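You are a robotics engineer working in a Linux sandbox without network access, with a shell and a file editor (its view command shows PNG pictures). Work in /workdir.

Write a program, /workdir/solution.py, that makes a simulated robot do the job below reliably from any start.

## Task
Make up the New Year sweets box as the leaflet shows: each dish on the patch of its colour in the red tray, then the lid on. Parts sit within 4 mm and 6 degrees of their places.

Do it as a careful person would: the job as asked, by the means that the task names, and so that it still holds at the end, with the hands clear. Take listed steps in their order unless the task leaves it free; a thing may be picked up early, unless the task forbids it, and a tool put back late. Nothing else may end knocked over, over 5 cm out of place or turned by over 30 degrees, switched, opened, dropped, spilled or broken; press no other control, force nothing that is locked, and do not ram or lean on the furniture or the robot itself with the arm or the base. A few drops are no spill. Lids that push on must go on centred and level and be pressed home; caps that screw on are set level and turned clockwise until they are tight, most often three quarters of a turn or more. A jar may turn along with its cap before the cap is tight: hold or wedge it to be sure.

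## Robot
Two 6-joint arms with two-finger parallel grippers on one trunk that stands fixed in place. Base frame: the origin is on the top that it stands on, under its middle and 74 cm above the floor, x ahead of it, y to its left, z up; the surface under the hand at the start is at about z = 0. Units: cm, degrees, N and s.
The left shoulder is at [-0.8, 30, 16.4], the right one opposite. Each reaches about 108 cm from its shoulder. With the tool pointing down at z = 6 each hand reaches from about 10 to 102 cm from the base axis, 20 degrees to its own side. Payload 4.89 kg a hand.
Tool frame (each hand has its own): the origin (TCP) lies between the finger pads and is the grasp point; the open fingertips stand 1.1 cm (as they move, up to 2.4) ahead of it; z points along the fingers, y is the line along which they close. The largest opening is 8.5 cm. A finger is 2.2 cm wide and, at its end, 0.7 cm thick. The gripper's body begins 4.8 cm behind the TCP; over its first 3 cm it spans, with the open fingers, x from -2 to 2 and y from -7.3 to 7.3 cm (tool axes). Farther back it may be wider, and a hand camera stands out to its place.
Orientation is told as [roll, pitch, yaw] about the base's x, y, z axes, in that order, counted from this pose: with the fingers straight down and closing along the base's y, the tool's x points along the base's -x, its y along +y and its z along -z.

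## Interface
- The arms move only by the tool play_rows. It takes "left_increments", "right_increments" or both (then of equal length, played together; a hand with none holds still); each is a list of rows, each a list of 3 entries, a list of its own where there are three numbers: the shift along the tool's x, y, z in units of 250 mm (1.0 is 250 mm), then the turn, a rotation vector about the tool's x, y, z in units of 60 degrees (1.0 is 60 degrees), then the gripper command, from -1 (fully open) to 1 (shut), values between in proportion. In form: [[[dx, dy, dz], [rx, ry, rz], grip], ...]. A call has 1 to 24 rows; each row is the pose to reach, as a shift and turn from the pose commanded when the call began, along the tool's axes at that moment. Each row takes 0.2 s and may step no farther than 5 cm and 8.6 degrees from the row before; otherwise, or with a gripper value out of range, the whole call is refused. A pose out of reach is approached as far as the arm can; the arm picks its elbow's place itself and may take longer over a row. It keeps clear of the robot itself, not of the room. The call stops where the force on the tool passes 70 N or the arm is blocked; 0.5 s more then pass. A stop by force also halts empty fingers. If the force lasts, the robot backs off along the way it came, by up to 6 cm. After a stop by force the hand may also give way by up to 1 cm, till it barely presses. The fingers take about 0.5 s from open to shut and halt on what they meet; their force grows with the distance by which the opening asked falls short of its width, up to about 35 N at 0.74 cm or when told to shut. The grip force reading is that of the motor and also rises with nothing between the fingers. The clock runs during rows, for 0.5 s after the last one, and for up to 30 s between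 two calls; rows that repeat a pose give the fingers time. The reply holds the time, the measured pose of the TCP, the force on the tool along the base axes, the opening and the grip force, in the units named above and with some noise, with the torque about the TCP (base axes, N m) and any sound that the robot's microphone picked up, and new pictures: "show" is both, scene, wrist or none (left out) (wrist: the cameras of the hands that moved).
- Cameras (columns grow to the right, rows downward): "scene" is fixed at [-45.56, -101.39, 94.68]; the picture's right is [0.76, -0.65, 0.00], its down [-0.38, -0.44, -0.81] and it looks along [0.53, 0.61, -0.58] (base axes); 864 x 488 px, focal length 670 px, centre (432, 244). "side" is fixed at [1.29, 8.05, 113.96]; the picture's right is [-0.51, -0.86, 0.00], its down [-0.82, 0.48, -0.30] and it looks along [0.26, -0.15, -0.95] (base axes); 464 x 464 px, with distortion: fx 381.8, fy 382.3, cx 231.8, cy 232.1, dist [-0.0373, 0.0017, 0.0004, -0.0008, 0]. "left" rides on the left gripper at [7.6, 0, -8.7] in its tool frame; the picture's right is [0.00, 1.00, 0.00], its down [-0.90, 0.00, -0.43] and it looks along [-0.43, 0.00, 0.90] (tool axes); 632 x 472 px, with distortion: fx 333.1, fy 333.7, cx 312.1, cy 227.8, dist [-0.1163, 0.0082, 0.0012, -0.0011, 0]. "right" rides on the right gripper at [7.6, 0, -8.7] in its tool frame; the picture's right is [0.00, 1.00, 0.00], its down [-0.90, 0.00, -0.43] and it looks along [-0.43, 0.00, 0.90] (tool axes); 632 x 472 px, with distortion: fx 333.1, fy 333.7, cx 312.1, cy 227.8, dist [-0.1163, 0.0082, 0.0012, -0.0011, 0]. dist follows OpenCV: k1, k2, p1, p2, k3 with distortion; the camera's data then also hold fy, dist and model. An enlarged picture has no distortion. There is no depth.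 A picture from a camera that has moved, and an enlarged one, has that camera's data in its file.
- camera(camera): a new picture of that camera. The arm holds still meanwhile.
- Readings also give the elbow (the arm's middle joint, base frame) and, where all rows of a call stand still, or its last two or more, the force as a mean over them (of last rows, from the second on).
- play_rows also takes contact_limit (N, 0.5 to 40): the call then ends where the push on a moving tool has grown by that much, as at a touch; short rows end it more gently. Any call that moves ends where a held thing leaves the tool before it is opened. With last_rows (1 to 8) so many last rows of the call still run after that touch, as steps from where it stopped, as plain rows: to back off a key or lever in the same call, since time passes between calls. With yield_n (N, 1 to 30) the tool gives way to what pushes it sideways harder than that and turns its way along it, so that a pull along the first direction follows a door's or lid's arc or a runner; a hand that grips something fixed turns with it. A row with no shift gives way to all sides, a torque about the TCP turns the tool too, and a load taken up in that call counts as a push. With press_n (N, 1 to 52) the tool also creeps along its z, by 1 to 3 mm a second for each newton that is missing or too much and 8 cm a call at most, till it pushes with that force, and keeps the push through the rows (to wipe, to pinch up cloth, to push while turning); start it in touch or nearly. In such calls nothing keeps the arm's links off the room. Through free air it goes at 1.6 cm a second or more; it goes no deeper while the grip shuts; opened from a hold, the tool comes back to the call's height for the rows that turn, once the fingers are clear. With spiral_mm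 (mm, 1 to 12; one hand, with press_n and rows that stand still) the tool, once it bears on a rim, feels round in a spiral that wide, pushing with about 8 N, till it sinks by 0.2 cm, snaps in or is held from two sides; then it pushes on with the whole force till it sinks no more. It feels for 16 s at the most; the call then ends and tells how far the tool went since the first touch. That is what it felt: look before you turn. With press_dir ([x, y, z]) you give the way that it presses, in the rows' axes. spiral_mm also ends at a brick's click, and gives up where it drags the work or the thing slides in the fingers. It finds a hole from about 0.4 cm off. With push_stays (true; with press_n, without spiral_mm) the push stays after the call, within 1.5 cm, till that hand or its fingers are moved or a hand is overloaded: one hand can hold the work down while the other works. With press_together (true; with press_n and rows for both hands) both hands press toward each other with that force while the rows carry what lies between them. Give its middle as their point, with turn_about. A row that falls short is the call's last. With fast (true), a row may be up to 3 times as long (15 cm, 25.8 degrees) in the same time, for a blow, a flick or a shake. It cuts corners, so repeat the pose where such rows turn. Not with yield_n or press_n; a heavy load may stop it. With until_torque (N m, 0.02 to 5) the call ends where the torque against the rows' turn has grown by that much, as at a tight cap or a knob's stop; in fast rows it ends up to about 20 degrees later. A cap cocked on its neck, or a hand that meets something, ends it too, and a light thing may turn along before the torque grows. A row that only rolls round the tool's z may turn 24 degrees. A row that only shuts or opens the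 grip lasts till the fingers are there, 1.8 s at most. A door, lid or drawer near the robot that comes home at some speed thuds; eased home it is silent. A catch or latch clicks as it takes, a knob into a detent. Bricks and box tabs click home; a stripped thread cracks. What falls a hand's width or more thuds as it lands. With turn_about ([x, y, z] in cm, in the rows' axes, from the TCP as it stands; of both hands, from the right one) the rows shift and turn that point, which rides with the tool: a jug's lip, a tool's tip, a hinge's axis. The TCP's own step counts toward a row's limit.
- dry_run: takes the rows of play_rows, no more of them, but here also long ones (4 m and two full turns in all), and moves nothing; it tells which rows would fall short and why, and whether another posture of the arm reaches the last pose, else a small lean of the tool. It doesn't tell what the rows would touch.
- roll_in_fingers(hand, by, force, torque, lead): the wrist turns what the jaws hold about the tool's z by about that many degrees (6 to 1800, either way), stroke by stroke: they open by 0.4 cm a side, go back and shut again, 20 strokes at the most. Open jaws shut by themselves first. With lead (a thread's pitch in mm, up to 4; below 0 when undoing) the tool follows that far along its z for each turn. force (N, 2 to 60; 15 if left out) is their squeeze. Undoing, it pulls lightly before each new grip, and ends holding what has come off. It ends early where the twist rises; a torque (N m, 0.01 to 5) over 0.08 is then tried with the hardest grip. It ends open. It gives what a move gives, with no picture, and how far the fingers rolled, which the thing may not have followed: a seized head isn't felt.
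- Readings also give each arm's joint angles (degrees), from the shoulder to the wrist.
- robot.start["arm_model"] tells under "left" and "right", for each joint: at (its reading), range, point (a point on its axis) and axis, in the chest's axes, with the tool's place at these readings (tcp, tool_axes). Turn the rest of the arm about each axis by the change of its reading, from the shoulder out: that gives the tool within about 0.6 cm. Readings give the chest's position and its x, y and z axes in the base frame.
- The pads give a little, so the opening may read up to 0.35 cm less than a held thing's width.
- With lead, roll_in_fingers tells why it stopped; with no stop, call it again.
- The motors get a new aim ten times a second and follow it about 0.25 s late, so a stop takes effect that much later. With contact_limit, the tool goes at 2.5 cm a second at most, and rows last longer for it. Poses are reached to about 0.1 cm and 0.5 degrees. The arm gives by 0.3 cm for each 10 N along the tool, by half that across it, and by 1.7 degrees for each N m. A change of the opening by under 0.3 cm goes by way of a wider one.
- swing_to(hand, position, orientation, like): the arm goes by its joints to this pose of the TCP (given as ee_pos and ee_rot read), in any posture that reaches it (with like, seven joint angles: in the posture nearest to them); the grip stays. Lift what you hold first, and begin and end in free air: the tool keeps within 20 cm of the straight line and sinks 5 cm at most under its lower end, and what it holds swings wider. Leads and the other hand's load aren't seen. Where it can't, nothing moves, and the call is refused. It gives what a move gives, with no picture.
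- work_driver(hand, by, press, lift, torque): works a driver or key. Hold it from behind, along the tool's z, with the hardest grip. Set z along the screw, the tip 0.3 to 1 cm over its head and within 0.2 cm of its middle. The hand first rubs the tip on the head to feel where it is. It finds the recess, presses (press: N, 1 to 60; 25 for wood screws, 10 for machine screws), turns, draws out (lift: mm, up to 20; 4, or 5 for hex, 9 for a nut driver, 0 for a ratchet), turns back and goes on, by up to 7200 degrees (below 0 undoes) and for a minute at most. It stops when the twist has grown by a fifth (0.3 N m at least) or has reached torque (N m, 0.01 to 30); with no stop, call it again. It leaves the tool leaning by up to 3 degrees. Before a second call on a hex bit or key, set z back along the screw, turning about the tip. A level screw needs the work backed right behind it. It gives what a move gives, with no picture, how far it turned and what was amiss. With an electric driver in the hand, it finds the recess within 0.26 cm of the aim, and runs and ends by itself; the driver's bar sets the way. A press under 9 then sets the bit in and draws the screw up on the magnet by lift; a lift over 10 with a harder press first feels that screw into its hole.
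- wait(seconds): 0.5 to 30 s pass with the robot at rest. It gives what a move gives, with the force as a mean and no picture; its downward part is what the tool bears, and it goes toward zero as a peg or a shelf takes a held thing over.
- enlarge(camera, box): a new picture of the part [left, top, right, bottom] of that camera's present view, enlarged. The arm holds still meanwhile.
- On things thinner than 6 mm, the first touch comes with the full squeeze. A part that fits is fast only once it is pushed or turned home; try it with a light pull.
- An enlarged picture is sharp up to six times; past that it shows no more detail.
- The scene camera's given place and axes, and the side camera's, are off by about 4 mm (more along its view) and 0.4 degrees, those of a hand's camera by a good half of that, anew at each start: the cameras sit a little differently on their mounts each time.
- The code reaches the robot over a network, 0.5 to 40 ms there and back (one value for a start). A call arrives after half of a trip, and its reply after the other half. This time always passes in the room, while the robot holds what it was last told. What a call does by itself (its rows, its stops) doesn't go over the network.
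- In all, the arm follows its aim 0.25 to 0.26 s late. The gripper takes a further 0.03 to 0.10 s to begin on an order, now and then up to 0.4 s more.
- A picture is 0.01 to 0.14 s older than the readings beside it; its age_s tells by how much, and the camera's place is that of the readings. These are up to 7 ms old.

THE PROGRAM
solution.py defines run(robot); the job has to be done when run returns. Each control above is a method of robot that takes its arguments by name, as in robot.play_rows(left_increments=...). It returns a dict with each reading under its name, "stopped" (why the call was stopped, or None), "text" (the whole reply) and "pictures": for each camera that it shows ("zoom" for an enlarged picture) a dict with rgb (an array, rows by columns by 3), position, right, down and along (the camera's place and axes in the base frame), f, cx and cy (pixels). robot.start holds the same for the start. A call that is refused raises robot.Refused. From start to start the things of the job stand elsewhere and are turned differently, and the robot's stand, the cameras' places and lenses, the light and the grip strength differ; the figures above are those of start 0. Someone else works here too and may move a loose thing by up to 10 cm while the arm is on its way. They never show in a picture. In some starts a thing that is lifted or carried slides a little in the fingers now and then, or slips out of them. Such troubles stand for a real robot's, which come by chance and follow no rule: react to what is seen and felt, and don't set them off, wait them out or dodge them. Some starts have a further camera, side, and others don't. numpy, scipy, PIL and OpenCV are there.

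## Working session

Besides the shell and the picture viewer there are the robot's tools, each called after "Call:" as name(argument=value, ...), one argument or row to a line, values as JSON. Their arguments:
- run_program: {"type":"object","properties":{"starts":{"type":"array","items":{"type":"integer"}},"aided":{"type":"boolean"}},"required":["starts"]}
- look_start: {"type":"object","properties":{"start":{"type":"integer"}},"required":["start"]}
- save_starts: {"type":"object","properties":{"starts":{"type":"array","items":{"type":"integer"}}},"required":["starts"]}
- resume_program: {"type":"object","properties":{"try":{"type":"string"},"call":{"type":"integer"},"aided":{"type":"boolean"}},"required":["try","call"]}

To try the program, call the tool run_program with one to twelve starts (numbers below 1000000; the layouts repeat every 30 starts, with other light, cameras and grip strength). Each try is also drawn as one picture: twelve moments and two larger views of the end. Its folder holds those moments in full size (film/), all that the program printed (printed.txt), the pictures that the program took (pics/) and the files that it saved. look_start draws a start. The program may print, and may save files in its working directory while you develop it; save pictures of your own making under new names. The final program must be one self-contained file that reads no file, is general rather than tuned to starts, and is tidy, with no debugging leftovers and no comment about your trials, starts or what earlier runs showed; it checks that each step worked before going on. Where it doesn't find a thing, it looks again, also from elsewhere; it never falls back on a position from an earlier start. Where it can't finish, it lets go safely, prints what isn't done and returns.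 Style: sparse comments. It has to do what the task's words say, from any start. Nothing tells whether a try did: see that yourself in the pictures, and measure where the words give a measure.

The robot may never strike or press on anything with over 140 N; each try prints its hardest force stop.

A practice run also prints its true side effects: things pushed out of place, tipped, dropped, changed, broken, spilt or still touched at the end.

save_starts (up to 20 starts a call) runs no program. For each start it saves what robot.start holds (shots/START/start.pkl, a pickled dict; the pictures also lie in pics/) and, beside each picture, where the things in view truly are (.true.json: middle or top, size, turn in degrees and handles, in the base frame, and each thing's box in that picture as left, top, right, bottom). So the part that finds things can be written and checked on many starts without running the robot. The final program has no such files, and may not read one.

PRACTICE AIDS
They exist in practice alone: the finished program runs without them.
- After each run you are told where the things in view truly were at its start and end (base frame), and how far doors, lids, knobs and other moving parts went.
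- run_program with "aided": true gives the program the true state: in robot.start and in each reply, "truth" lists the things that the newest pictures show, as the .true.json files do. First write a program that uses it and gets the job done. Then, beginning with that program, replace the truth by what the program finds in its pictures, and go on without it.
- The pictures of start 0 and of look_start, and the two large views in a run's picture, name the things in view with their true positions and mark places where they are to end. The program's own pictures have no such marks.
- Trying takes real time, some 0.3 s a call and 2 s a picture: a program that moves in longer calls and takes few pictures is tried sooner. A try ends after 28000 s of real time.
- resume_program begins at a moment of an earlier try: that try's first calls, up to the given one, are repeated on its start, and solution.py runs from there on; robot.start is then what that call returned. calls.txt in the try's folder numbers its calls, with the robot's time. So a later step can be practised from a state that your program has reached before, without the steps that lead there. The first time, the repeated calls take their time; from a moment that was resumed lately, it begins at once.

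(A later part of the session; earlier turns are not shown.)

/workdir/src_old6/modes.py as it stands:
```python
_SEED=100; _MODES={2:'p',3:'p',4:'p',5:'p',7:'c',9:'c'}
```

```bash
cd /workdir && sed -n 420,600p src/4_job.py
```

```text
            return False
        arm.settle(taken @ shift(z=-HOVER), 0.15)
        self.close_on(arm, name, taken, width, 0.8)
        arm.holds, arm.held_at = name, np.linalg.inv(arm.pose) @ self.things[name]
        arm.move(shift(z=1.2) @ arm.pose)
        self.recover(arm)
        return True

    def measure_hold(self, arm):
        """Checks that the part is still held and measures how; tells whether the tray has kept its place."""
        name, tray = arm.holds, self.things["tray"]
        if abs(arm.gap - width_of(name)) > 0.6:
            raise Failed(f"the {name} part has slipped in the fingers")
        view = arm.look()
        pose = fit_held(name, view, arm.load, self.things)
        if pose is not None:
            arm.held_at = np.linalg.inv(arm.pose) @ pose
        self.things[name] = arm.load
        self.follow_tray(view)
        distance, angle = apart(tray, self.things["tray"])
        return distance < 0.8 and angle < 5

    def let_go(self, arm):
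        arm.holds = None
        if arm.gap > 1.5:
            arm.grip(min(FULL_GAP, arm.gap + 0.8))
        arm.glide(arm.pose @ shift(z=-HOVER))

    def over_seat(self, arm, z, out=0.0):
        """The tool's pose with its load at a height over its place, or some way outside of it."""
        return arm.tool_for(at_height(self.seat(arm.holds, arm.load), z) @ shift(out))

    def carry(self, arm, name):
        """Brings the part over its place; a petal comes in low, from outside, where that side is free."""
        ways = [[(CARRY, 0)]]
        if name in PETALS and np.linalg.norm((arm.pose - self.over_seat(arm, 0))[:2, 3]) > GATE / 2:
            ways.insert(0, [(CARRY, GATE), (LOW, GATE), (LOW, 0)])
        for way in ways:
            first, *rest = (self.over_seat(arm, *stop) for stop in way)
            if rest and arm.clearance(arm.sample([first, rest[0], self.over_seat(arm, LOW, 3)], 3),
                                      self.without(name), load=part_balls(name, arm.held_at)).min() < 0.5:
                continue
            if self.go(arm, first, level=first[2, 3], then=rest + [self.over_seat(arm, FLOOR_Z)]):
                return all(self.measure_hold(arm) and not arm.feel(self.over_seat(arm, *stop), 4.0)
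                           for stop in way[1:])
        raise Failed(f"no way to the tray with the {name} part")

    def insert(self, arm, name, grope):
        """Lowers the part into its snug place and presses it home; tells whether it went down."""
        def height():
            return arm.load[2, 3]

        def bottom():
            """The fingers that hold the centre dish have to stay above the petals."""
            tips = arm.pose[2, 3] - height() - tip_reach(arm.gap)
            return FLOOR_Z + max(0.0, DISH_H + 0.08 - tips) * (name == "centre")

        if not self.measure_hold(arm):
            return False
        if height() > FLOOR_Z + DISH_H:
            arm.settle(self.over_seat(arm, height()), 0.1)
            if arm.feel(self.over_seat(arm, WALL_Z + 0.9), 3.0) or not self.measure_hold(arm):
                return False
        arm.settle(self.over_seat(arm, WALL_Z + 0.5), 0.06)
        arm.feel(self.over_seat(arm, bottom()), 3.0)
        if name != "centre":
            arm.ease_down(6.0)
            if grope and height() > WALL_Z - 0.4:
                arm.spiral()
            if name == "lid" and height() < WALL_Z - 0.4:
                arm.ease_down(14.0)
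        if height() > bottom() + 0.2:
            self.measure_hold(arm)
        return height() < bottom() + 0.25

    def place(self, arm, name):
        arm.move(shift(z=1.2) @ arm.pose)
        for attempt in range(4):
            self.measure_hold(arm)
            if self.carry(arm, name) and self.insert(arm, name, grope=attempt > 0):
                break
            arm.move(shift(z=max(0, CARRY - arm.load[2, 3])) @ arm.pose)
        else:
            raise Failed(f"the {name} part does not go down into its place")
        self.things[name] = at_height(arm.load, FLOOR_Z)
        self.let_go(arm)
        if not self.note(arm.look(), name):
            self.inspect(name)

    def put_down(self, arm):
        """Sets down what the hand still holds on the nearest free spot, as upright as the hand can lean."""
        name, load, back = arm.holds, arm.load, -arm.pose[:3, 2]
        up = apply(towards(back, load[:3, 2], MOST_LEAN), back)
        level = towards(up, [0, 0, 1]) @ shift(*-load[:3, 3]) @ load
        height = 0.4 - part_balls(name, level)[:, 2].min()
        steps = sorted(itertools.product(range(-24, 25, 3), range(-24, 25, 3), (0, 45, -45, 90, -90, 180)),
                       key=lambda step: np.hypot(*step[:2]) + abs(step[2]) / 6)
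        spots = [shift(*load[:2, 3] + (x, y), height) @ turn("z", yaw) @ level for x, y, yaw in steps]
        spots = [arm.tool_for(T) for T in spots if 16 < T[0, 3] < 50 and abs(T[1, 3]) < 40]
        room = arm.clearance(spots, self.without(name), load=part_balls(name, arm.held_at))
        free = [spot for spot, space in zip(spots, room) if space > 0.8]
        any(self.go(arm, shift(z=1.5) @ spot, level=spot[2, 3] + CARRY) for spot in free[:60:5])
        arm.feel(shift(z=-0.8 - part_balls(name, arm.load)[:, 2].min()) @ arm.pose, 3.0)

    def recover(self, arm):
        """Leaves the hand empty and the part at rest, and finds where that is."""
        name = arm.holds
        try:
            if arm.gap > 1.5:
                self.put_down(arm)
        except Failed as trouble:
            print(trouble)
            if arm.gap > 1.5:
                arm.feel(shift(z=-0.5 - arm.load[2, 3]) @ arm.pose, 3.0)
        finally:
            pose, others = arm.load, self.without(name)
            foot = apply(pose, outline(name, 0.0, 1.0, 0.5)[0])
            falls = [z for z in np.arange(0, pose[2, 3], 0.2)
                     if min(to_thing(key, at, foot - [0, 0, z]).min() for key, at in others.items()) < 0]
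            self.things[name] = shift(z=-min(falls, default=pose[2, 3])) @ pose
            self.let_go(arm)
        self.inspect(name)
        if self.plain(name):
            self.review()

    def advance(self, name):
        """Does the next thing that the part needs."""
        if name not in self.things or not self.plain(name):
            self.inspect(name)
        if name == "lid" or not self.seated(name):
            arm = self.pick(name) if name == "lid" or tilt_of(self.things[name]) < 20 else None
            if arm is None:
                if name == "lid" or self.plain(name) or not self.lift_out(name):
                    self.slide(name)
                return
            self.place(arm, name)
        if self.seated(name):
            self.done.add(name)
            if name == "centre":
                self.review()

    def work(self):
        for arm in self.arms:
            arm.move(at_height(arm.pose, max(35.0, arm.pose[2, 3])))
        self.calibrate(self.survey())
        tries = collections.Counter()
        while self.left() and tries[self.left()[0]] < TRIES:
            name = self.left()[0]
            tries[name] += 1 if name in self.things else 5
            try:
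                for arm in self.arms:
                    if arm.holds:
                        self.recover(arm)
                self.advance(name)
            except Failed as trouble:
                print(trouble)

    def left(self):
        return [name for name in ORDER if name not in self.done]

    def finish(self):
        for arm in self.arms:
            if arm.holds:
                self.recover(arm)
        for arm in self.arms:
            self.park(arm)


def run(robot):
    job = Job(robot)
    for step in (job.work, job.finish):
        try:
            step()
        except (Failed, robot.Refused) as trouble:
            print(trouble)
    print("Not done: " + ", ".join(job.left()) if job.left() else "The sweets box is made up.")
```

```bash
cd /workdir && cat src/2_vision.py
```

```text
# ---------------------------------------------------------------- pictures

# Each colour is a stretch in the plane (log R/G, log G/B), with a tolerance.
COLOURS = {
    "green": ((-0.22, 0.35), (-0.8, 0.95), 0.17),
    "blue": ((-0.17, -0.12), (-0.9, -0.45), 0.13),
    "purple": ((0.2, -0.3), (0.55, -0.8), 0.14),
    "pink": ((0.28, -0.03), (0.55, 0.0), 0.1),
    "yellow": ((0.12, 0.75), (0.25, 2.4), 0.13),
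    "gold": ((0.15, 0.68), (0.4, 1.8), 0.13),
    "brass": ((0.15, 0.75), (0.6, 1.7), 0.13),
    "red": ((0.75, 0.1), (2.0, 0.3), 0.2),
    "dull gold": ((0.22, 0.85), (0.7, 1.15), 0.16),
    "dull red": ((0.42, 0.08), (2.0, 0.3), 0.12),
    "wood": ((0.15, 0.25), (0.25, 0.42), 0.06),
    "white": ((-0.03, 0.03), (0.03, 0.12), 0.05),
}
BORDER = 70


def chroma(rgb):
    logs = np.log(rgb + 8.0)
    return logs[..., :2] - logs[..., 1:]


def likeness(hue, colour):
    (x, y), (far_x, far_y), tolerance = COLOURS[colour]
    dx, dy, u, v = far_x - x, far_y - y, hue[..., 0] - x, hue[..., 1] - y
    t = np.clip((u * dx + v * dy) / (dx * dx + dy * dy), 0, 1)
    return np.exp(-np.minimum(((u - t * dx) ** 2 + (v - t * dy) ** 2) / (2 * tolerance ** 2), 12))


def finger_hulls(gap):
    """Convex shapes, in the tool frame, that cover what the hand hides from its camera."""
    y, tip = gap / 2, tip_reach(gap)
    pad = np.array([(1.1, y + 0.15, tip - 0.3), (1.1, y + 0.75, tip - 0.3), (1.0, y + 1.4, tip - 1.3),
                    (1.1, y + 1.4, tip - 3.8), (1.1, y + 0.15, tip - 3.8)])
    link = np.array([(1.3, y + 0.2, tip - 3.9), (1.3, y + 1.8, tip - 3.8), (1.4, 5 + y, -5.3),
                     (1.9, 7.0, -7.0), (1.9, 0.45 * y, -6.5)])
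    body = np.array([(2.5, -2.5, -5.9), (2.5, 2.5, -5.9), (2.5, 2.5, -7.5), (2.5, -2.5, -7.5)])
    return pad, link, pad * [1, -1, 1], link * [1, -1, 1], body


class View:
    """A hand camera's picture without its distortion and its colour cast."""

    def __init__(self, hand, picture, tool, gap, mount):
        self.hand = hand
        self.given = shift(*picture["position"])
        self.given[:3, :3] = np.transpose([picture[axis] for axis in ("right", "down", "along")])
        self.camera = self.given @ twist(mount)
        lens = np.array([[picture["f"], 0, picture["cx"]],
                         [0, picture.get("fy", picture["f"]), picture["cy"]], [0, 0, 1]])
        plain = lens + [[0, 0, BORDER], [0, 0, BORDER], [0, 0, 0]]
        self.focal, self.centre = np.diag(plain)[:2], plain[:2, 2]
        rgb = picture["rgb"].astype(np.float32)
        size = rgb.shape[1] + 2 * BORDER, rgb.shape[0] + 2 * BORDER
        maps = cv2.initUndistortRectifyMap(lens, np.array(picture.get("dist", [0.0] * 5)), None,
                                           plain, size, cv2.CV_32FC1)
        clear = cv2.remap(np.ones(rgb.shape[:2], np.uint8), *maps, cv2.INTER_NEAREST)
        for hull in finger_hulls(gap):
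            cv2.fillConvexPoly(clear, cv2.convexHull(self.project(apply(tool, hull)).astype(np.int32)), 0)
        self.clear = cv2.erode(clear, np.ones((5, 5), np.uint8)).astype(np.float32)

        red, blue = np.moveaxis(chroma(rgb[::3, ::3]), -1, 0)
        wood = (red > 0.08) & (red < 0.4) & (blue > 0.15) & (blue < 0.6)
        if wood.mean() > 0.05:
            rgb *= np.exp(np.float32([0.2 - np.median(red[wood]), 0, np.median(blue[wood]) - 0.33]))
        self.rgb = np.maximum(cv2.remap(rgb, *maps, cv2.INTER_CUBIC, borderMode=cv2.BORDER_REPLICATE), 0)
        self.hue = chroma(cv2.GaussianBlur(self.rgb, (0, 0), 0.8))

    @property
    def eye(self):
        return self.camera[:3, 3]

    def project(self, points, camera=None):
        camera = self.camera if camera is None else camera
        seen = (points - camera[:3, 3]) @ camera[:3, :3]
        return seen[..., :2] / np.maximum(seen[..., 2:], 0.5) * self.focal + self.centre

    def on_level(self, pixels, z):
        """Where the rays through the pixels meet the level z."""
        rays = (np.asarray(pixels, float) - self.centre) / self.focal @ self.camera[:3, :2].T + self.camera[:3, 2]
        return self.eye + rays * (z - self.eye[2]) / np.minimum(rays[..., 2:], -0.05)

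    def scale(self, point):
        """Pixels to a cm there."""
        return self.focal[0] / max(1.0, (point - self.eye) @ self.camera[:3, 2])

    def like(self, colour, blur=0.0):
        """How much each pixel, or its surroundings, has the colour."""
        return colour_map(self, colour, round(blur))


@functools.lru_cache(maxsize=48)
def colour_map(view, colour, blur):
    if blur:
        return np.sqrt(cv2.GaussianBlur(view.like(colour) ** 2, (0, 0), blur))
    return np.max([likeness(view.hue, key) for key in (PETALS if colour == "any" else [colour])], axis=0) * view.clear


def surface_map(view, name, blur):
    """From -1 to 1: whether the picture has roughly a dish's colour, and whether it is smooth."""
    if blur:
        return cv2.GaussianBlur(surface_map(view, name, 0), (0, 0), blur)
    tint = 1.5 + np.log(likeness(view.hue, name if name in PETALS else "brass")) / (1.2 if name == "green" else 2)
    light = np.log(view.rgb.sum(-1) + 30)
    grain = np.abs(cv2.GaussianBlur(light, (0, 0), 1) - cv2.GaussianBlur(light, (0, 0), 2.5))
    smooth = 1.2 - cv2.GaussianBlur(grain, (0, 0), 3) / 0.02
    return np.dstack([tint, smooth]).clip(-1, 1) * view.clear[..., None]


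def sample(image, pixels):
    """The image's values at an array of pixels."""
    flat = pixels.reshape(len(pixels), -1, 2).astype(np.float32)
    values = cv2.remap(image, flat, None, cv2.INTER_LINEAR)
    return values.reshape(pixels.shape[:-1] + image.shape[2:])


# ---------------------------------------------------------------- what things look like

def colour_of(name):
    return {"centre": "gold", "lid": "red", "tray": "red"}.get(name, name)


@functools.cache
def patch(name, inward=0.0):
    """Points and outward normals round a coloured patch, in the tray's frame."""
    points, normals = sector(4.13 + inward, 7.92 - inward, 1.0 + inward, FLOOR_Z, 0.8, trim=0.45)
    cell = turn("z", CELLS[name])
    return apply(cell, points), apply(cell, normals)


def card_border(side):
    """Points just outside (1) or inside (-1) the lower edges of the leaflet's face."""
    points = []
    for d in side * np.array([0.5, 1.2, 3.0]):
        up = max(0, -d)
        points += [(CARD_SLOPE * up - max(0, d), y, up) for y in np.linspace(-19, 19, 14)]
        points += [(CARD_SLOPE * z, k * (CARD_W / 2 + d), z) for z in (1, 3, 5, 7, 9) for k in (-1, 1)]
    return np.array(points)


def facing(points, normals, eye):
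    return ((eye[..., None, :] - points) * normals).sum(-1) > 0


def lowered(points, normals, eye, drop):
    """The points of a top edge, those on the eye's side moved down the wall."""
    return points - facing(points, normals, eye)[..., None] * [0, 0, drop]


def knob_colours(eyes):
    """The colours of the lid's knob and its disc, which dull in the shadow of a hand close above."""
    return ("dull red", "dull gold") if np.median(np.linalg.norm(eyes, axis=-1)) < 22 else ("red", "gold")


def blotches(name, eyes):
    """(colour, weight, points): where a thing shows a colour, and where it does not."""
    colour = colour_of(name)
    if name == "tray":
        rims = {key: apply(cell_of(key), outline(key, DISH_H, 1.5, RIM_W / 2)[0]) for key in PETALS}
        return [(key, 0.14, points) for key in PETALS for points in (patch(key, 0.6)[0], rims[key])] + [
            (colour, 0.3, circle(9.6, 1.2, 30)[0]), (colour, -0.3, circle(11.3, 1.2, 30)[0])]
    if name == "leaflet":
        return [("wood", 0.5, card_border(1)), ("wood", -0.5, card_border(-1)), ("white", 0.2, card_border(-1))]
    if name == "lid":
        disc, (red, gold) = circle(1.7, DISC_Z, 16), knob_colours(eyes)
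        return [(red, 0.3, circle(0.5, KNOB_Z, 6)[0]),
                (red, 0.4, lowered(*circle(1.1, KNOB_Z, 16), eyes, 1.6)),
                (red, -0.7, lowered(*circle(1.8, KNOB_Z, 16), eyes, KNOB_Z - DISC_Z)),
                (gold, 0.3, disc[0] * np.where(facing(*disc, eyes)[..., None], 1, [-1, -1, 1]))]
    rim, normals = outline(name, DISH_H, 0.9, RIM_W / 2)
    outside = colour, -0.5, lowered(rim + 0.8 * normals, normals, eyes, DISH_H)
    inside = outline(name, DISH_H - 0.5, 0.9, 1.3)[0]
    if name == "centre":
        return [(colour, 0.55, rim), (colour, 0.45, np.vstack([inside, inside * [0.5, 0.5, 1]])), outside]
    return [(colour, 0.75, rim), (colour, 0.25, lowered(rim, normals, eyes, 2.2)), outside, ("any", -0.7, inside)]


@functools.cache
def skin(name):
    """Points and outward normals all over a dish, and how much its colour and its smoothness count at each."""
    grid = np.array(list(itertools.product(np.arange(-4.4, 5, 0.8), np.arange(-4.4, 5, 0.8), [0.0])))
    depth = -to_thing(name, shift(z=-DISH_H / 2), grid)
    faces = [(*outline(name, z, 0.8), [1, 0.6 * (1 < z < 3)]) for z in (0.45, 1.4, 2.4, 3.35)]
    faces += [(grid[depth > 0], [0, 0, -1], [0.85, 0]), (grid[depth > 0.7], [0, 0, -1], [0, 0.6]),
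              (grid[depth > 0.7] + [0, 0, DISH_H], [0, 0, 1], [0.7 * (name == "centre"), -1.5]),
              (outline(name, DISH_H, 0.8, RIM_W / 2)[0], [0, 0, 1], [0.7, 0])]
    faces = [(points, normals + 0 * points, np.tile(weights, (len(points), 1))) for points, normals, weights in faces]
    return [np.vstack(column) for column in zip(*faces)]


def rim_band(name, pose):
    points, normals = outline(name, DISH_H, 0.8, RIM_W / 2, trim=0.5)
    return apply(pose, points), normals @ pose[:3, :3].T, colour_of(name), RIM_W


def edges(name, eye):
    """(points, normals, colour, width): the borders of colours, and narrow bands of some width."""
    def side(points, normals, near):
        keep = facing(points, normals, eye) == near
        return points[keep], normals[keep]

    if name == "tray":
        out = circle(1, 0, 60)[1]
        profile = np.array([(10.27, 0.05), (10.27, 0.55), (WALL_R, WALL_Z)])
        r, z = profile[np.argmax(profile @ [np.ones(60), (TRAY_R - out @ eye) / eye[2]], axis=0)].T
        spokes = circle(1, 0, 10)[1][1::2].repeat(7, axis=0)
        dividers = spokes * np.tile(np.linspace(4, 8, 7), 5)[:, None] + [0, 0, 1.3]
        return [(*patch(key), key, 0) for key in PETALS] + [
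            (*circle(1.96, FLOOR_Z, 12), "gold", 0), (out * r[:, None] + np.outer(z, [0, 0, 1]), out, "red", 0),
            (*circle(3.15, DIVIDER_Z, 18), None, 0.14), (dividers, np.cross([0, 0, 1], spokes), None, 0.14)]
    if name == "lid":
        red, gold = knob_colours(eye)
        return [(*side(*circle(KNOB_R, KNOB_Z - 0.12, 16), False), red, 0),
                (*side(*circle(DISC_R, DISC_Z - 0.08, 24), True), gold, 0),
                (*circle(LID_R - 0.13, LID_H - 0.18, 40), None, 0.22)]
    foot = side(*outline(name, 0.2, 0.8, trim=0.5), True)
    return [rim_band(name, np.eye(4))] + [(*foot, None, 0)] * (name in PETALS)


# ---------------------------------------------------------------- fitting

def eyes_for(view, poses):
    """The camera's place in the frame of each pose."""
    return np.einsum("nji,nj->ni", poses[:, :3, :3], view.eye - poses[:, :3, 3])


def colour_scores(name, view, poses, blur):
    blur = blur * view.scale(np.median(poses[:, :3, 3], axis=0))
    return sum(weight * sample(view.like(colour, blur), view.project(apply(poses, points))).mean(1)
               for colour, weight, points in blotches(name, eyes_for(view, poses)))


def cover_scores(name, view, poses, blur):
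    """How much of what a dish would cover in the picture looks like that side of it."""
    points, normals, weights = skin(name)
    eyes = eyes_for(view, poses)
    shown = (eyes @ normals.T - (points * normals).sum(1)) / np.linalg.norm(eyes, axis=1, keepdims=True)
    surface = surface_map(view, name, round(blur * view.scale(np.median(poses[:, :3, 3], axis=0))))
    looks = (weights * sample(surface, view.project(apply(poses, points)))).sum(-1)
    return 4 * (shown.clip(0) * looks).mean(1)


def pivot_of(name):
    return shift(z={"leaflet": 0, "tray": FLOOR_Z, "lid": DISC_Z + 1}.get(name, DISH_H))


def search(name, views, starts, spread, count=150, scores_of=colour_scores, costs_of=lambda poses: 0):
    """The pose near the starts whose colours fit the pictures best, by ever finer random trials."""
    random, pivot = np.random.default_rng(0), pivot_of(name)
    poses = np.reshape(starts, (-1, 4, 4))
    for k, blur in enumerate((0.4, 0.3, 0.2, 0.2, 0.1)):
        steps = pivot @ twist(random.uniform(-1, 1, (count, 6)) * spread * 0.6 ** k) @ np.linalg.inv(pivot)
        poses = np.concatenate([poses, poses[np.arange(count) % len(poses)] @ steps])
        scores = np.mean([scores_of(name, view, poses, blur) for view in views], axis=0) - costs_of(poses)
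        poses = poses[np.argsort(-scores)[:count // 30]]
    return poses[0], scores.max()


def with_tray_at(pose, things):
    """The things with the tray, and what stands in it, moved there."""
    old = things.get("tray", pose)
    inside = [name for name in ORDER if name in things and np.linalg.norm((things[name] - old)[:3, 3]) < 6.8
              and things[name][2, 3] < FLOOR_Z + 0.1]
    return things | {name: pose @ np.linalg.inv(old) @ things[name] for name in inside} | {"tray": pose}


def hidden(points, eye, things):
    """Which points have the tray or a dish between them and the eye."""
    rays = (eye - points) / (eye - points)[:, 2:]
    sights = points[:, None] + rays[:, None] * np.array([0.3, 0.7, 1.2, 2, 2.8, 3.6, 4.6, 6, 7.5, 9])[:, None]
    gaps = [to_thing(name, pose, sights).min(1) for name, pose in things.items()
            if name in PETALS + ("centre", "tray") and np.linalg.norm(pose[:3, 3] - points.mean(0)) < 22]
    return np.min(gaps + [np.ones(len(points))], axis=0) < 0.2


class Profiles:
    """For each short piece of a thing's edges: how far along its normal the picture has such an edge."""

    def __init__(self, name, view, pose, reach, things):
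        eye = apply(np.linalg.inv(pose), view.eye)
        groups = [group for group in edges(name, eye) if len(group[0])]
        if name == "tray":
            things = with_tray_at(pose, things)
            groups += [rim_band(key, cell_of(key)) for key in PETALS
                       if key in things and apart(things[key], pose @ cell_of(key))[0] < 0.5]
        self.pixel = 1 / view.scale(apply(pose, groups[0][0].mean(0)))
        step = self.pixel / 3
        self.offsets = np.arange(-int(reach / step), int(reach / step) + 1) * step
        self.peaks, self.clear = map(np.concatenate, zip(*(self.scan(view, pose, *group) for group in groups)))
        points, normals = (np.vstack([group[k] for group in groups]) for k in (0, 1))
        across = np.cross(np.cross([0, 0, 1], normals), points - eye)
        self.across = across / (across * normals).sum(1, keepdims=True) @ pose[:3, :3].T
        self.points = apply(pose, points)
        self.clear &= ~hidden(self.points, view.eye, {key: at for key, at in things.items() if key != name})
        self.peaks *= self.clear[:, None]
        self.telling = np.concatenate([np.full(len(group[0]), any(group[2:])) for group in groups])

    def scan(self, view, pose, points, normals, colour, width):
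        step = self.offsets[1] - self.offsets[0]
        half = max(4, int(round(width / 2 / step))) if width else 0
        pad = half + 9
        offsets = np.arange(-pad, len(self.offsets) + pad) * step + self.offsets[0]
        along = np.cross([0, 0, 1], normals)[:, None] * np.linspace(-0.24, 0.24, 5)[:, None]
        grid = (points[:, None] + offsets[:, None] * normals[:, None])[:, :, None] + along[:, None]
        pixels = view.project(apply(pose, grid))

        def at(values, k):
            return values[:, pad + k:pad + k + len(self.offsets)]

        def contrast(k):
            change = np.linalg.norm(at(rgb, k + 3) - at(rgb, k - 3), axis=-1)
            return change / (change + 0.25)

        rgb = sample(view.rgb, pixels).mean(2)
        rgb /= rgb.mean((1, 2), keepdims=True) + 10
        clear = sample(view.clear, pixels).min(2) > 0.9
        like = sample(view.like(colour), pixels).mean(2) if colour else np.ones(clear.shape)
        score = (contrast(-half) + contrast(half)) / 2
        peaks = score * (score >= cv2.dilate(score, np.ones((1, 7), np.uint8)))
        peaks *= at(like, 0 if width else -9) * at(clear, -pad) * at(clear, pad)
        peaks[:, [0, -1]] = 0
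        return peaks, clear[:, [len(offsets) // 2 - pad, len(offsets) // 2 + pad]].all(1)

    def jacobian(self, frame):
        """How the offsets change with a twist of the thing in that frame."""
        moments = np.cross(self.points - frame[:3, 3], self.across)
        return np.c_[self.across @ frame[:3, :3], np.radians(moments @ frame[:3, :3])]

    def match(self, expected, width):
        """The offsets of the edges near the expected ones, and how strong they are."""
        weights = self.peaks * np.exp(-0.5 * ((self.offsets - expected[:, None]) / width) ** 2)
        strength = weights.max(1)
        weights = weights ** 3
        return weights @ self.offsets / (weights.sum(1) + 1e-30), strength


def solve(scans, jacobians, sigmas, drift):
    """The change of the unknowns that lays the edges on those found; each strays by about its sigma."""
    change, stiffness = np.zeros(len(sigmas)), 1 / np.square(sigmas)
    for fraction in np.linspace(0, 1, 8):
        left, right = np.diag(stiffness), -stiffness * drift
        for scan, J in zip(scans, jacobians):
            width = (scan.offsets[-1] / 2) ** (1 - fraction) * (1.2 * scan.pixel) ** fraction
            found, strength = scan.match(J @ change, width)
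            weighted = J.T * strength * 4 / width ** 2
            left, right = left + weighted @ J, right + weighted @ found
        change = np.linalg.solve(left, right)
    return change


def refine(name, views, pose, sigmas, things):
    """Fits the thing's edges; returns the pose and a merit, which is over 1 for a true match."""
    drift, pivot = np.zeros(6), pivot_of(name)
    for reach in (0.6, 0.3, 0.2):
        scans = [Profiles(name, view, pose, reach + 2 / view.scale(pose[:3, 3]), things) for view in views]
        jacobians = [scan.jacobian(pose @ pivot) for scan in scans]
        change = solve(scans, jacobians, np.maximum(sigmas, 1e-3), drift)
        pose, drift = pose @ pivot @ twist(change) @ np.linalg.inv(pivot), drift + change
    merits = np.zeros(len(views))
    for k, (view, scan, J) in enumerate(zip(views, scans, jacobians)):
        if scan.clear[scan.telling].mean() > (0.08 if name == "tray" else 0.6):
            colours = max(0.0, colour_scores(name, view, pose[None], 0.05)[0])
            strength = scan.match(J @ change, scan.pixel + 0.03)[1][scan.clear & scan.telling].mean()
            merits[k] = (min(strength / 0.27, colours / 0.36) if name == "tray" else
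                         colours ** 2 * strength / (0.14 if name == "centre" else 0.085))
    return pose, merits.mean()


def fit_mounts(views, tray):
    """How the hands' cameras sit and where the tray is, from several views of it, and how well all fits."""
    columns = {"left": slice(6, 12), "right": slice(12, 18)}
    sigmas = np.r_[2, 2, 0.002, 0.002, 0.002, 5, [0.25, 0.25, 0.25, 0.3, 0.3, 0.3] * 2]
    drift = np.zeros(len(sigmas))
    for reach in (1.0, 0.5, 0.3, 0.3):
        scans, jacobians = [], []
        for view in views:
            view.camera = view.given @ twist(drift[columns[view.hand]])
            scan = Profiles("tray", view, tray, reach, {})
            J = np.zeros((len(scan.points), len(sigmas)))
            J[:, :6], J[:, columns[view.hand]] = scan.jacobian(tray), -scan.jacobian(view.camera)
            scans.append(scan)
            jacobians.append(J)
        change = solve(scans, jacobians, sigmas, drift)
        tray, drift = tray @ twist(change[:6]), drift + change
    strength = np.concatenate([scan.match(J @ change, scan.pixel + 0.03)[1][scan.clear]
                               for scan, J in zip(scans, jacobians)])
    return {hand: drift[part] for hand, part in columns.items()}, tray, strength.mean()


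# ---------------------------------------------------------------- finding things

TABLE = np.stack(np.meshgrid(np.arange(-8, 70, 0.8), np.arange(-72, 72, 0.8), 0, indexing="ij"), -1)[:, :, 0]


def standing(places, yaws):
    return np.concatenate([twist(np.c_[places, np.tile([0, 0, yaw], (len(places), 1))]) for yaw in yaws])


def peaks(poses, scores, count, least=-np.inf):
    """The best poses, each some way from the others."""
    best = []
    while len(best) < count and scores.max() > least:
        best.append(poses[scores.argmax()])
        scores = np.where(np.linalg.norm(poses[:, :2, 3] - best[-1][:2, 3], axis=1) < 2.0, -np.inf, scores)
    return best


def rough_scores(name, views, poses, blur):
    return np.concatenate([sum(colour_scores(name, view, part, blur) for view in views)
                           for part in np.array_split(poses, len(poses) // 3000 + 1)])


def seeds(name, view):
    """The upright poses on the table at which the colours fit best."""
    colour, reach = {"tray": ("gold", 1), "lid": ("red", 1), "centre": ("gold", 2)}.get(name, (name, 7))
    above = sample(view.like(colour, 1.5), view.project(TABLE + pivot_of(name)[:3, 3]))
    places = TABLE[cv2.blur(above, (reach + 1,) * 2) > (0.1 if name in PETALS else 0.4)]
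    if not len(places):
        return []
    poses = standing(places, [0] if name in ROUND else range(0, 360, 20))
    scores = rough_scores(name, [view], poses, 0.4)
    return peaks(poses, scores, 4, max(0.15, 0.6 * scores.max()))


def upright(name, pose, things):
    """The pose set level on what is under it, table or tray, with its top kept in place."""
    x, y, _ = (pose @ pivot_of(name))[:3, 3]
    in_tray = name != "tray" and "tray" in things and np.hypot(*(things["tray"][:2, 3] - (x, y))) < TRAY_R - 1
    return shift(x, y, FLOOR_Z * in_tray) @ turn("z", yaw_of(pose))


def foot_of(name, pose):
    return apply(pose, outline(name, 0.0, 1.0)[0])


def askew(name, pose, things):
    level = upright(name, pose, things)[2, 3]
    return (tilt_of(pose) > 3.2 or pose[2, 3] > level + 0.3) and foot_of(name, pose)[:, 2].max() > level + 0.4


def levelled(name, pose, things):
    return pose if askew(name, pose, things) else upright(name, pose, things)


def best_of(fits):
    return max(fits, key=lambda fit: fit[1], default=(None, 0.0))


def freedom(name):
    return [1, 1, 0.6, 5, 5, 10 * (name in PETALS)]


def find(name, view, things, closely=False):
    """The pose of a thing that is seen to stand upright; closely, also of one that is a little askew."""
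    spin = name not in ROUND

    def fit_upright(start):
        pose, score = search(name, [view], upright(name, start, things), [1, 1, 0, 0, 0, 15 * spin])
        return refine(name, [view], pose, [1, 1, 0, 0, 0, 10 * spin], things) if score > 0.3 else (pose, 0.0)

    known = [things[name]] if name in things else []
    pose, merit = best_of(map(fit_upright, known + seeds(name, view)))
    if closely and merit:
        starts = pose, search(name, [view], pose, [1, 1, 0.8, 14, 14, 12 * spin], 600)[0]
        free, free_merit = best_of(refine(name, [view], start, freedom(name), things) for start in starts)
        if free_merit > max(1.0, 1.15 * merit) and askew(name, free, things):
            return free
    return pose if merit > 1 else None


def find_askew(name, views, near, things):
    """The pose of a part that rests anyhow about a place, from views all round it; None if there is none."""
    spin, pivot = name in PETALS, pivot_of(name)

    def fit(start, spread):
        eyes = apply(np.linalg.inv(start @ pivot), [view.eye for view in views])
        above = [view for view, (x, y, z) in zip(views, eyes) if z > 0.5 * np.hypot(x, y)]
        if len(above) < 3:
            return start, 0.0
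        pose, score = search(name, above, start, spread * np.array([1, 1, 1, 12, 12, 13 * spin]), 900)
        return refine(name, above, pose, freedom(name), things) if score > 0.3 else (pose, 0.0)

    places = np.array(list(itertools.product(range(-16, 17), range(-16, 17), range(5)))) + near * [1, 1, 0]
    poses = standing(places, range(0, 360, 30 if spin else 360))
    axes = np.vstack([np.zeros(3), circle(20 if name == "lid" else 40, 0, 6)[0]])
    tips = pivot @ twist(np.c_[0 * axes, axes]) @ np.linalg.inv(pivot)
    tops = peaks(poses, rough_scores(name, views, poses, 0.6), 3)
    fits = [fit(top @ tip, 1.5) for top in tops for tip in tips] + [fit(tops[0], 0.3)]
    pose, merit = best_of(fits)
    if merit > 1.3:
        return levelled(name, pose, things)
    pose, score = find_fallen(name, views, places + [0, 0, 2], things) if name != "lid" else (None, 0)
    return pose if score > 0.35 and askew(name, pose, things) else None


def find_fallen(name, views, places, things):
    """The pose of a dish that has tipped over at one of the places, from its outlines, and its score."""
    def room(points):
        gaps = [to_thing(key, at, points) + (DIVIDER_Z - FLOOR_Z) * (key == "tray")
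                for key, at in things.items() if np.linalg.norm(at[:3, 3] - places.mean(0)) < 30]
        return np.min(gaps + [points[..., 2]], axis=0)

    def costs(poses):
        """A dish lies low but not inside of things; in the tray, the centre dish tips only into its own place."""
        x, y, z = apply(np.linalg.inv(things["tray"]) @ poses, [[0, 0, DISH_H / 2]])[:, 0].T
        stray = (np.hypot(x, y) - 0.2).clip(0, 0.6) * (np.hypot(x, y) < PETAL_OUT) * (name == "centre")
        return 0.06 * (z - 4) + 0.6 * (-0.15 - room(apply(poses, rims)).min(1)).clip(0) + 0.4 * stray

    rims = np.vstack([outline(name, z, 1.5)[0] for z in (0, DISH_H)])
    places = places[room(places) > 0.5]
    tints = sum(sample(surface_map(view, name, 15), view.project(places)[:, None])[:, 0, 0] for view in views)
    middles = peaks(standing(places, [0]), tints, 3) + [at_height(things["tray"], 4.0)] * (name == "centre")
    turns = np.array([[turn("zyz", (spin, tilt, heading)) @ shift(z=-DISH_H / 2) for heading in range(0, 360, 30)
                       for spin in range(0, 360, 30 if name in PETALS else 360)] for tilt in (55, 90, 125, 180)])
    return best_of(search(name, views, middle @ starts, [1.2, 1.2, 1.2, 20, 20, 20], 1500, cover_scores, costs)
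                   for middle in middles for starts in turns)


def fit_held(name, view, guess, things):
    """The pose of a part in the fingers, which close along its x axis; None if it is not there."""
    spin = name in PETALS
    starts = guess, search(name, [view], guess, [0.2, 1.5, 1.2, 15, 2, 15 * spin], 600)[0]
    fits = [refine(name, [view], start, [0.08, 0.6, 0.5, 1.5, 0.6, 5 * spin], things) for start in starts]
    pose, merit = fits[1] if fits[1][1] > 1.25 * fits[0][1] else fits[0]
    return pose if merit > 0.3 else None


def find_leaflet(views):
    pose, score = search("leaflet", views, shift(48), [14, 26, 0, 0, 0, 14], 2400)
    return pose, score * len(views)


def table_corner(view):
    """How far ahead and to the left the table is seen to reach; walls may stand beyond."""
    grid = np.stack(np.meshgrid(np.arange(0, 90.0), np.arange(-60, 90.0), 0, indexing="ij"), -1)[:, :, 0]
    wood = (sample(view.like("wood", 2), view.project(grid)) > 0.4).astype(np.uint8)
    wood = cv2.morphologyEx(wood, cv2.MORPH_OPEN, np.ones((7, 7), np.uint8))
    return grid[wood > 0][:, :2].max(0, initial=-99)
```

```bash
cd /workdir && cat src/dev.py; cat src/drops.py; cat src/modes.py; grep -n "put_down\|lift_out" runs/032_start10/trace.txt | tail -12; wc -l runs/032_start10/trace.txt; ls runs/032_start10
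```

```text
import pickle as _pk, time as _tm, traceback as _tb
_TF=open('trace.txt','w'); _print=print
def print(*a):
    _print(*a,file=_TF,flush=True)
    if str(a[0]).startswith(('Not done','The sweets','real')): _print(*a)
np.set_printoptions(precision=2,suppress=True,linewidth=200)
_TN={'purple':'purple petal dish','yellow':'yellow petal dish','pink':'pink petal dish','blue':'blue petal dish','green':'green petal dish','centre':'round centre dish','lid':'gift tray lid','tray':'round gift tray'}
def _err(n,P,truth):
    t=[t for t in truth or [] if t['name']==_TN[n]]
    if not t or P is None: return ''
    t=t[0]; c=P@[-0.085*(n in PETALS),0,{'lid':3.6,'tray':1.1}.get(n,1.9),1]
    return ' ERR %s yaw %.1f tilt %.1f/%s'%(c[:3]-t['centre'],wrap(yaw_of(P)-t['yaw']-90*(n=='tray'))*(n not in ROUND),tilt_of(P),t['tilt'])
_LOG=[]; _TAG=['']; _JOB=[None]; _TR=[None]
def _look(self):
    r=self.robot.camera(camera=self.name); p=r['pictures'][self.name]
    v=View(self.name,p,self.pose,self.gap,self.mount); v.truth=_TR[0]=r.get('truth')
    st=[f.name for f in _tb.extract_stack()[:-1] if f.name[0]!='_']
    q={k:x for k,x in p.items() if k!='rgb'}
    _LOG.append(dict(pic=q,png=cv2.imencode('.png',p['rgb'][:,:,::-1])[1],arm=self.name,pose=self.pose,gap=self.gap,mount=self.mount.copy(),truth=v.truth,stack=st[-4:],holds=self.holds,held_at=self.held_at,part=_TAG[0],things=dict(_JOB[0].things),done=list(_JOB[0].done),t=self.readings['time_s']))
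    print(f'  [{len(_LOG)-1}] t={self.readings["time_s"]:.0f} call {_N[0]} look',self.name,'/'.join(st[-3:]),np.round(self.pose[:3,3],1),'gap',self.gap)
    return v
Arm.look=_look
_note=Job.note
def _n(self,view,target=None):
    ok=_note(self,view,target)
    if target and target!='tray':
        P=self.things.get(target) if ok else None
        if P is None: print('    target',target,'NOT SEEN')
        else: print('      saw',target,P[:3,3],'yaw %.1f tilt %.1f'%(yaw_of(P),tilt_of(P)),'ASKEW'*int(askew(target,P,self.things)),'m 0','off seat %.2f %.1f'%apart(P,self.seat(target,P)),_err(target,P,view.truth))
    return ok
Job.note=_n
_fa=find_askew; _bo=best_of; _BO=[]
def best_of(f):
    r=_bo(f); _BO.append(r[1]); del _BO[:-2]; return r
def find_askew(n,V,near,th):
    t0=_tm.process_time(); P=_fa(n,V,near,th); tr=[t for v in V for t in v.truth or []]
    print('    STUDY',n,len(V),'views to',len(_LOG)-1,np.array(_BO),*(['NONE',_err(n,np.eye(4),tr)] if P is None else [P[:3,3],'tilt %.0f'%tilt_of(P),_err(n,P,tr)]),'%.0fs'%(_tm.process_time()-t0))
    return P
_fh=fit_held; _G=[None]
def fit_held(n,v,g,th):
    P=_fh(n,v,g,th); _G[0]=g
    if P is None: print('    held',n,'NOT SEEN')
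    return P
_mh=Job.measure_hold
def _m(self,arm):
    r=_mh(self,arm); n,P,g=arm.holds,arm.load,_G[0]
    S=self.seat(n,P); d=np.linalg.inv(S)@P; T=self.things['tray']
    print('      held',n,'change',(np.linalg.inv(g)@P)[:3,3],'%.1f'%apart(g,P)[1],'vs seat',d[:3,3],'yaw %.1f tilt %.1f'%(yaw_of(d),tilt_of(d)),'tray',T[:2,3],'%.1f'%yaw_of(T),_err(n,P,_TR[0]))
    return r
Job.measure_hold=_m
_ft=Job.follow_tray
def _f(self,view):
    a=self.things.get('tray'); ok=_ft(self,view)
    if ok and a is not None and (apart(a,self.things['tray'])[0]>0.35 or apart(a,self.things['tray'])[1]>1.5) and self.arms[0].mount.any(): print('    TRAY moved by %.2f %.1f'%apart(a,self.things['tray']),_err('tray',self.things['tray'],view.truth))
    return ok
Job.follow_tray=_f
_play=Arm.play
def _p(self,poses,**o):
    s=None
    try: s=_play(self,poses,**o)
    finally:
        e=apart(self.pose,poses[-1]); tx=self.readings['text']
        snd=[l for l in tx.split('\n') if 'sound' in l.lower() or 'heard' in l.lower()]
        s0=self.readings['stopped']
        if s0 or e[0]>0.4 or snd or 'press_n' in o: print('    play' if not (s0 and 'contact_limit' in o) or snd else '      touch',self.name,'to',np.round(poses[-1][:3,3],2),'at',np.round(self.pose[:3,3],2),list(o),'F',self.readings[self.name+'_contact_force'],'M',self.readings[self.name+'_moment'],'gap',self.gap,(s0 or '')[:70],snd)
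    return s
Arm.play=_p
_reach=Arm.reaches
def _r(self,stops):
    ok=_reach(self,stops)
    if not ok: print('    dry_run no',self.name,[np.round(s[:3,3],1).tolist() for s in stops])
    return ok
Arm.reaches=_r
_go=Job.go
def _g(self,arm,goal,*a,**k):
    ok=_go(self,arm,goal,*a,**k)
    if not ok: print('    no way',arm.name,goal[:3,3],'yaw %.0f lean %.0f'%(yaw_of(goal@DOWN),tilt_of(goal)))
    return ok
Job.go=_g
def _wrap(n):
    f=getattr(Job,n)
    def _g(self,*a,**k):
        _JOB[0]=self
        if n=='advance': _TAG[0]=a[0]
        else: print(n,[getattr(x,'name',x) for x in a if not isinstance(x,(np.ndarray,list))],'t=%.0f'%self.arms[0].readings['time_s'])
        r=f(self,*a,**k)
        if n=='calibrate': print('   tray',self.things['tray'][:2,3],_err('tray',self.things['tray'],_TR[0]),'leaflet',self.things['leaflet'][:2,3],'corner',self.things['corner'][:2,3],[a.mount for a in self.arms])
        return r
    setattr(Job,n,_g)
for _k in ('insert','survey','inspect','calibrate','slide','pick','place','put_down','recover','advance','review','lift_out'): _wrap(_k)
_lv=levelled
def levelled(n,P,th):
    print('      lev',n,'z %.2f'%P[2,3],'m %.1f'%_RM[0],_err(n,P,_TR[0])); return _lv(n,P,th)
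_rf=refine; _RM=[0]
def refine(*a):
    r=_rf(*a); _RM[0]=r[1]; return r
_N=[0]
class _Count:
    def __init__(s,r): s._r=r; s.start=r.start; s.Refused=r.Refused
    def __getattr__(s,k):
        def f(**a):
            _N[0]+=1; return getattr(s._r,k)(**a)
        return f
_run=run
def run(robot):
    t0=_tm.time()
    try: _run(_Count(robot))
    finally:
        _pk.dump(_LOG,open('log.pkl','wb')); print('real %.0f s cpu %.0f s looks %d'%(_tm.time()-t0,_tm.process_time(),len(_LOG)))

TRIES=12
_carry=Job.carry; _PLAN={}; _RNG=[None]
def _plan(robot):
    p=lambda s:np.r_[s['left_ee_pos'],s['right_ee_pos']]
    k=min(range(30),key=lambda k:np.abs(p(_pk.load(open(f'/workdir/shots/{k}/start.pkl','rb')))-p(robot.start)).sum())
    r=_RNG[0]=np.random.default_rng(k+_SEED); mode=_MODES.get(k,'pcl'); print('layout',k,mode)
    if 'p' in mode:
        for n in PETALS:
            c=r.integers(6)
            _PLAN[n]=[[(LOW,r.uniform(0.7,2),0)],[(LOW,r.uniform(3.5,5),0)],[(CARRY,*r.uniform(-2.5,2.5,2))],[(CARRY,r.uniform(3.5,6),r.uniform(-4,4))],[(CARRY,r.uniform(0,3),r.choice([-1,1])*r.uniform(3,6))],[(LOW,r.uniform(0.3,0.8),0)]][c]
    if 'c' in mode: _PLAN['centre']=[(CARRY,r.uniform(*x),0) for x in ((0.95,1.1),(1.1,1.5),(0.6,0.95))]
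    if 'l' in mode: _PLAN['lid']=[(CARRY,r.uniform(*x),0) for x in ((14,18),(9,14),(3,9),(0.8,3))]
def _c(self,arm,name):
    if _RNG[0] is None: _plan(arm.robot)
    if not _PLAN.get(name): return _carry(self,arm,name)
    z,a,b=_PLAN[name].pop(0); S=self.seat(name,arm.load)
    if name in PETALS: P=at_height(S,z)@shift(a,b)
    else:
        d=(arm.load-S)[:3,3]*[1,1,0]; d/=np.linalg.norm(d); P=shift(*d*a)@at_height(S,z)
    if not self.go(arm,arm.tool_for(at_height(P,CARRY)),level=arm.tool_for(at_height(P,CARRY))[2,3]): return _carry(self,arm,name)
    arm.move(arm.tool_for(P)); print('INJECTED drop',name,'z',z,'off %.1f %.1f'%(a,b))
    arm.grip(width_of(name)+1.0); arm.move(shift(z=3.5)@arm.pose); arm.grip(0.0)
    raise Failed('drop')
Job.carry=_c
_SEED=200; _MODES={28:'c',10:'c',11:'c',12:'l',14:'l',16:'p'}
169:lift_out ['centre'] t=601
171:put_down ['right'] t=653
216:lift_out ['centre'] t=809
221:put_down ['right'] t=844
254:lift_out ['centre'] t=985
256:put_down ['right'] t=1029
310:lift_out ['centre'] t=1221
312:put_down ['right'] t=1276
452 runs/032_start10/trace.txt
calls.txt
film
film.png
log.pkl
pics
printed.txt
solution.py
trace.txt
```

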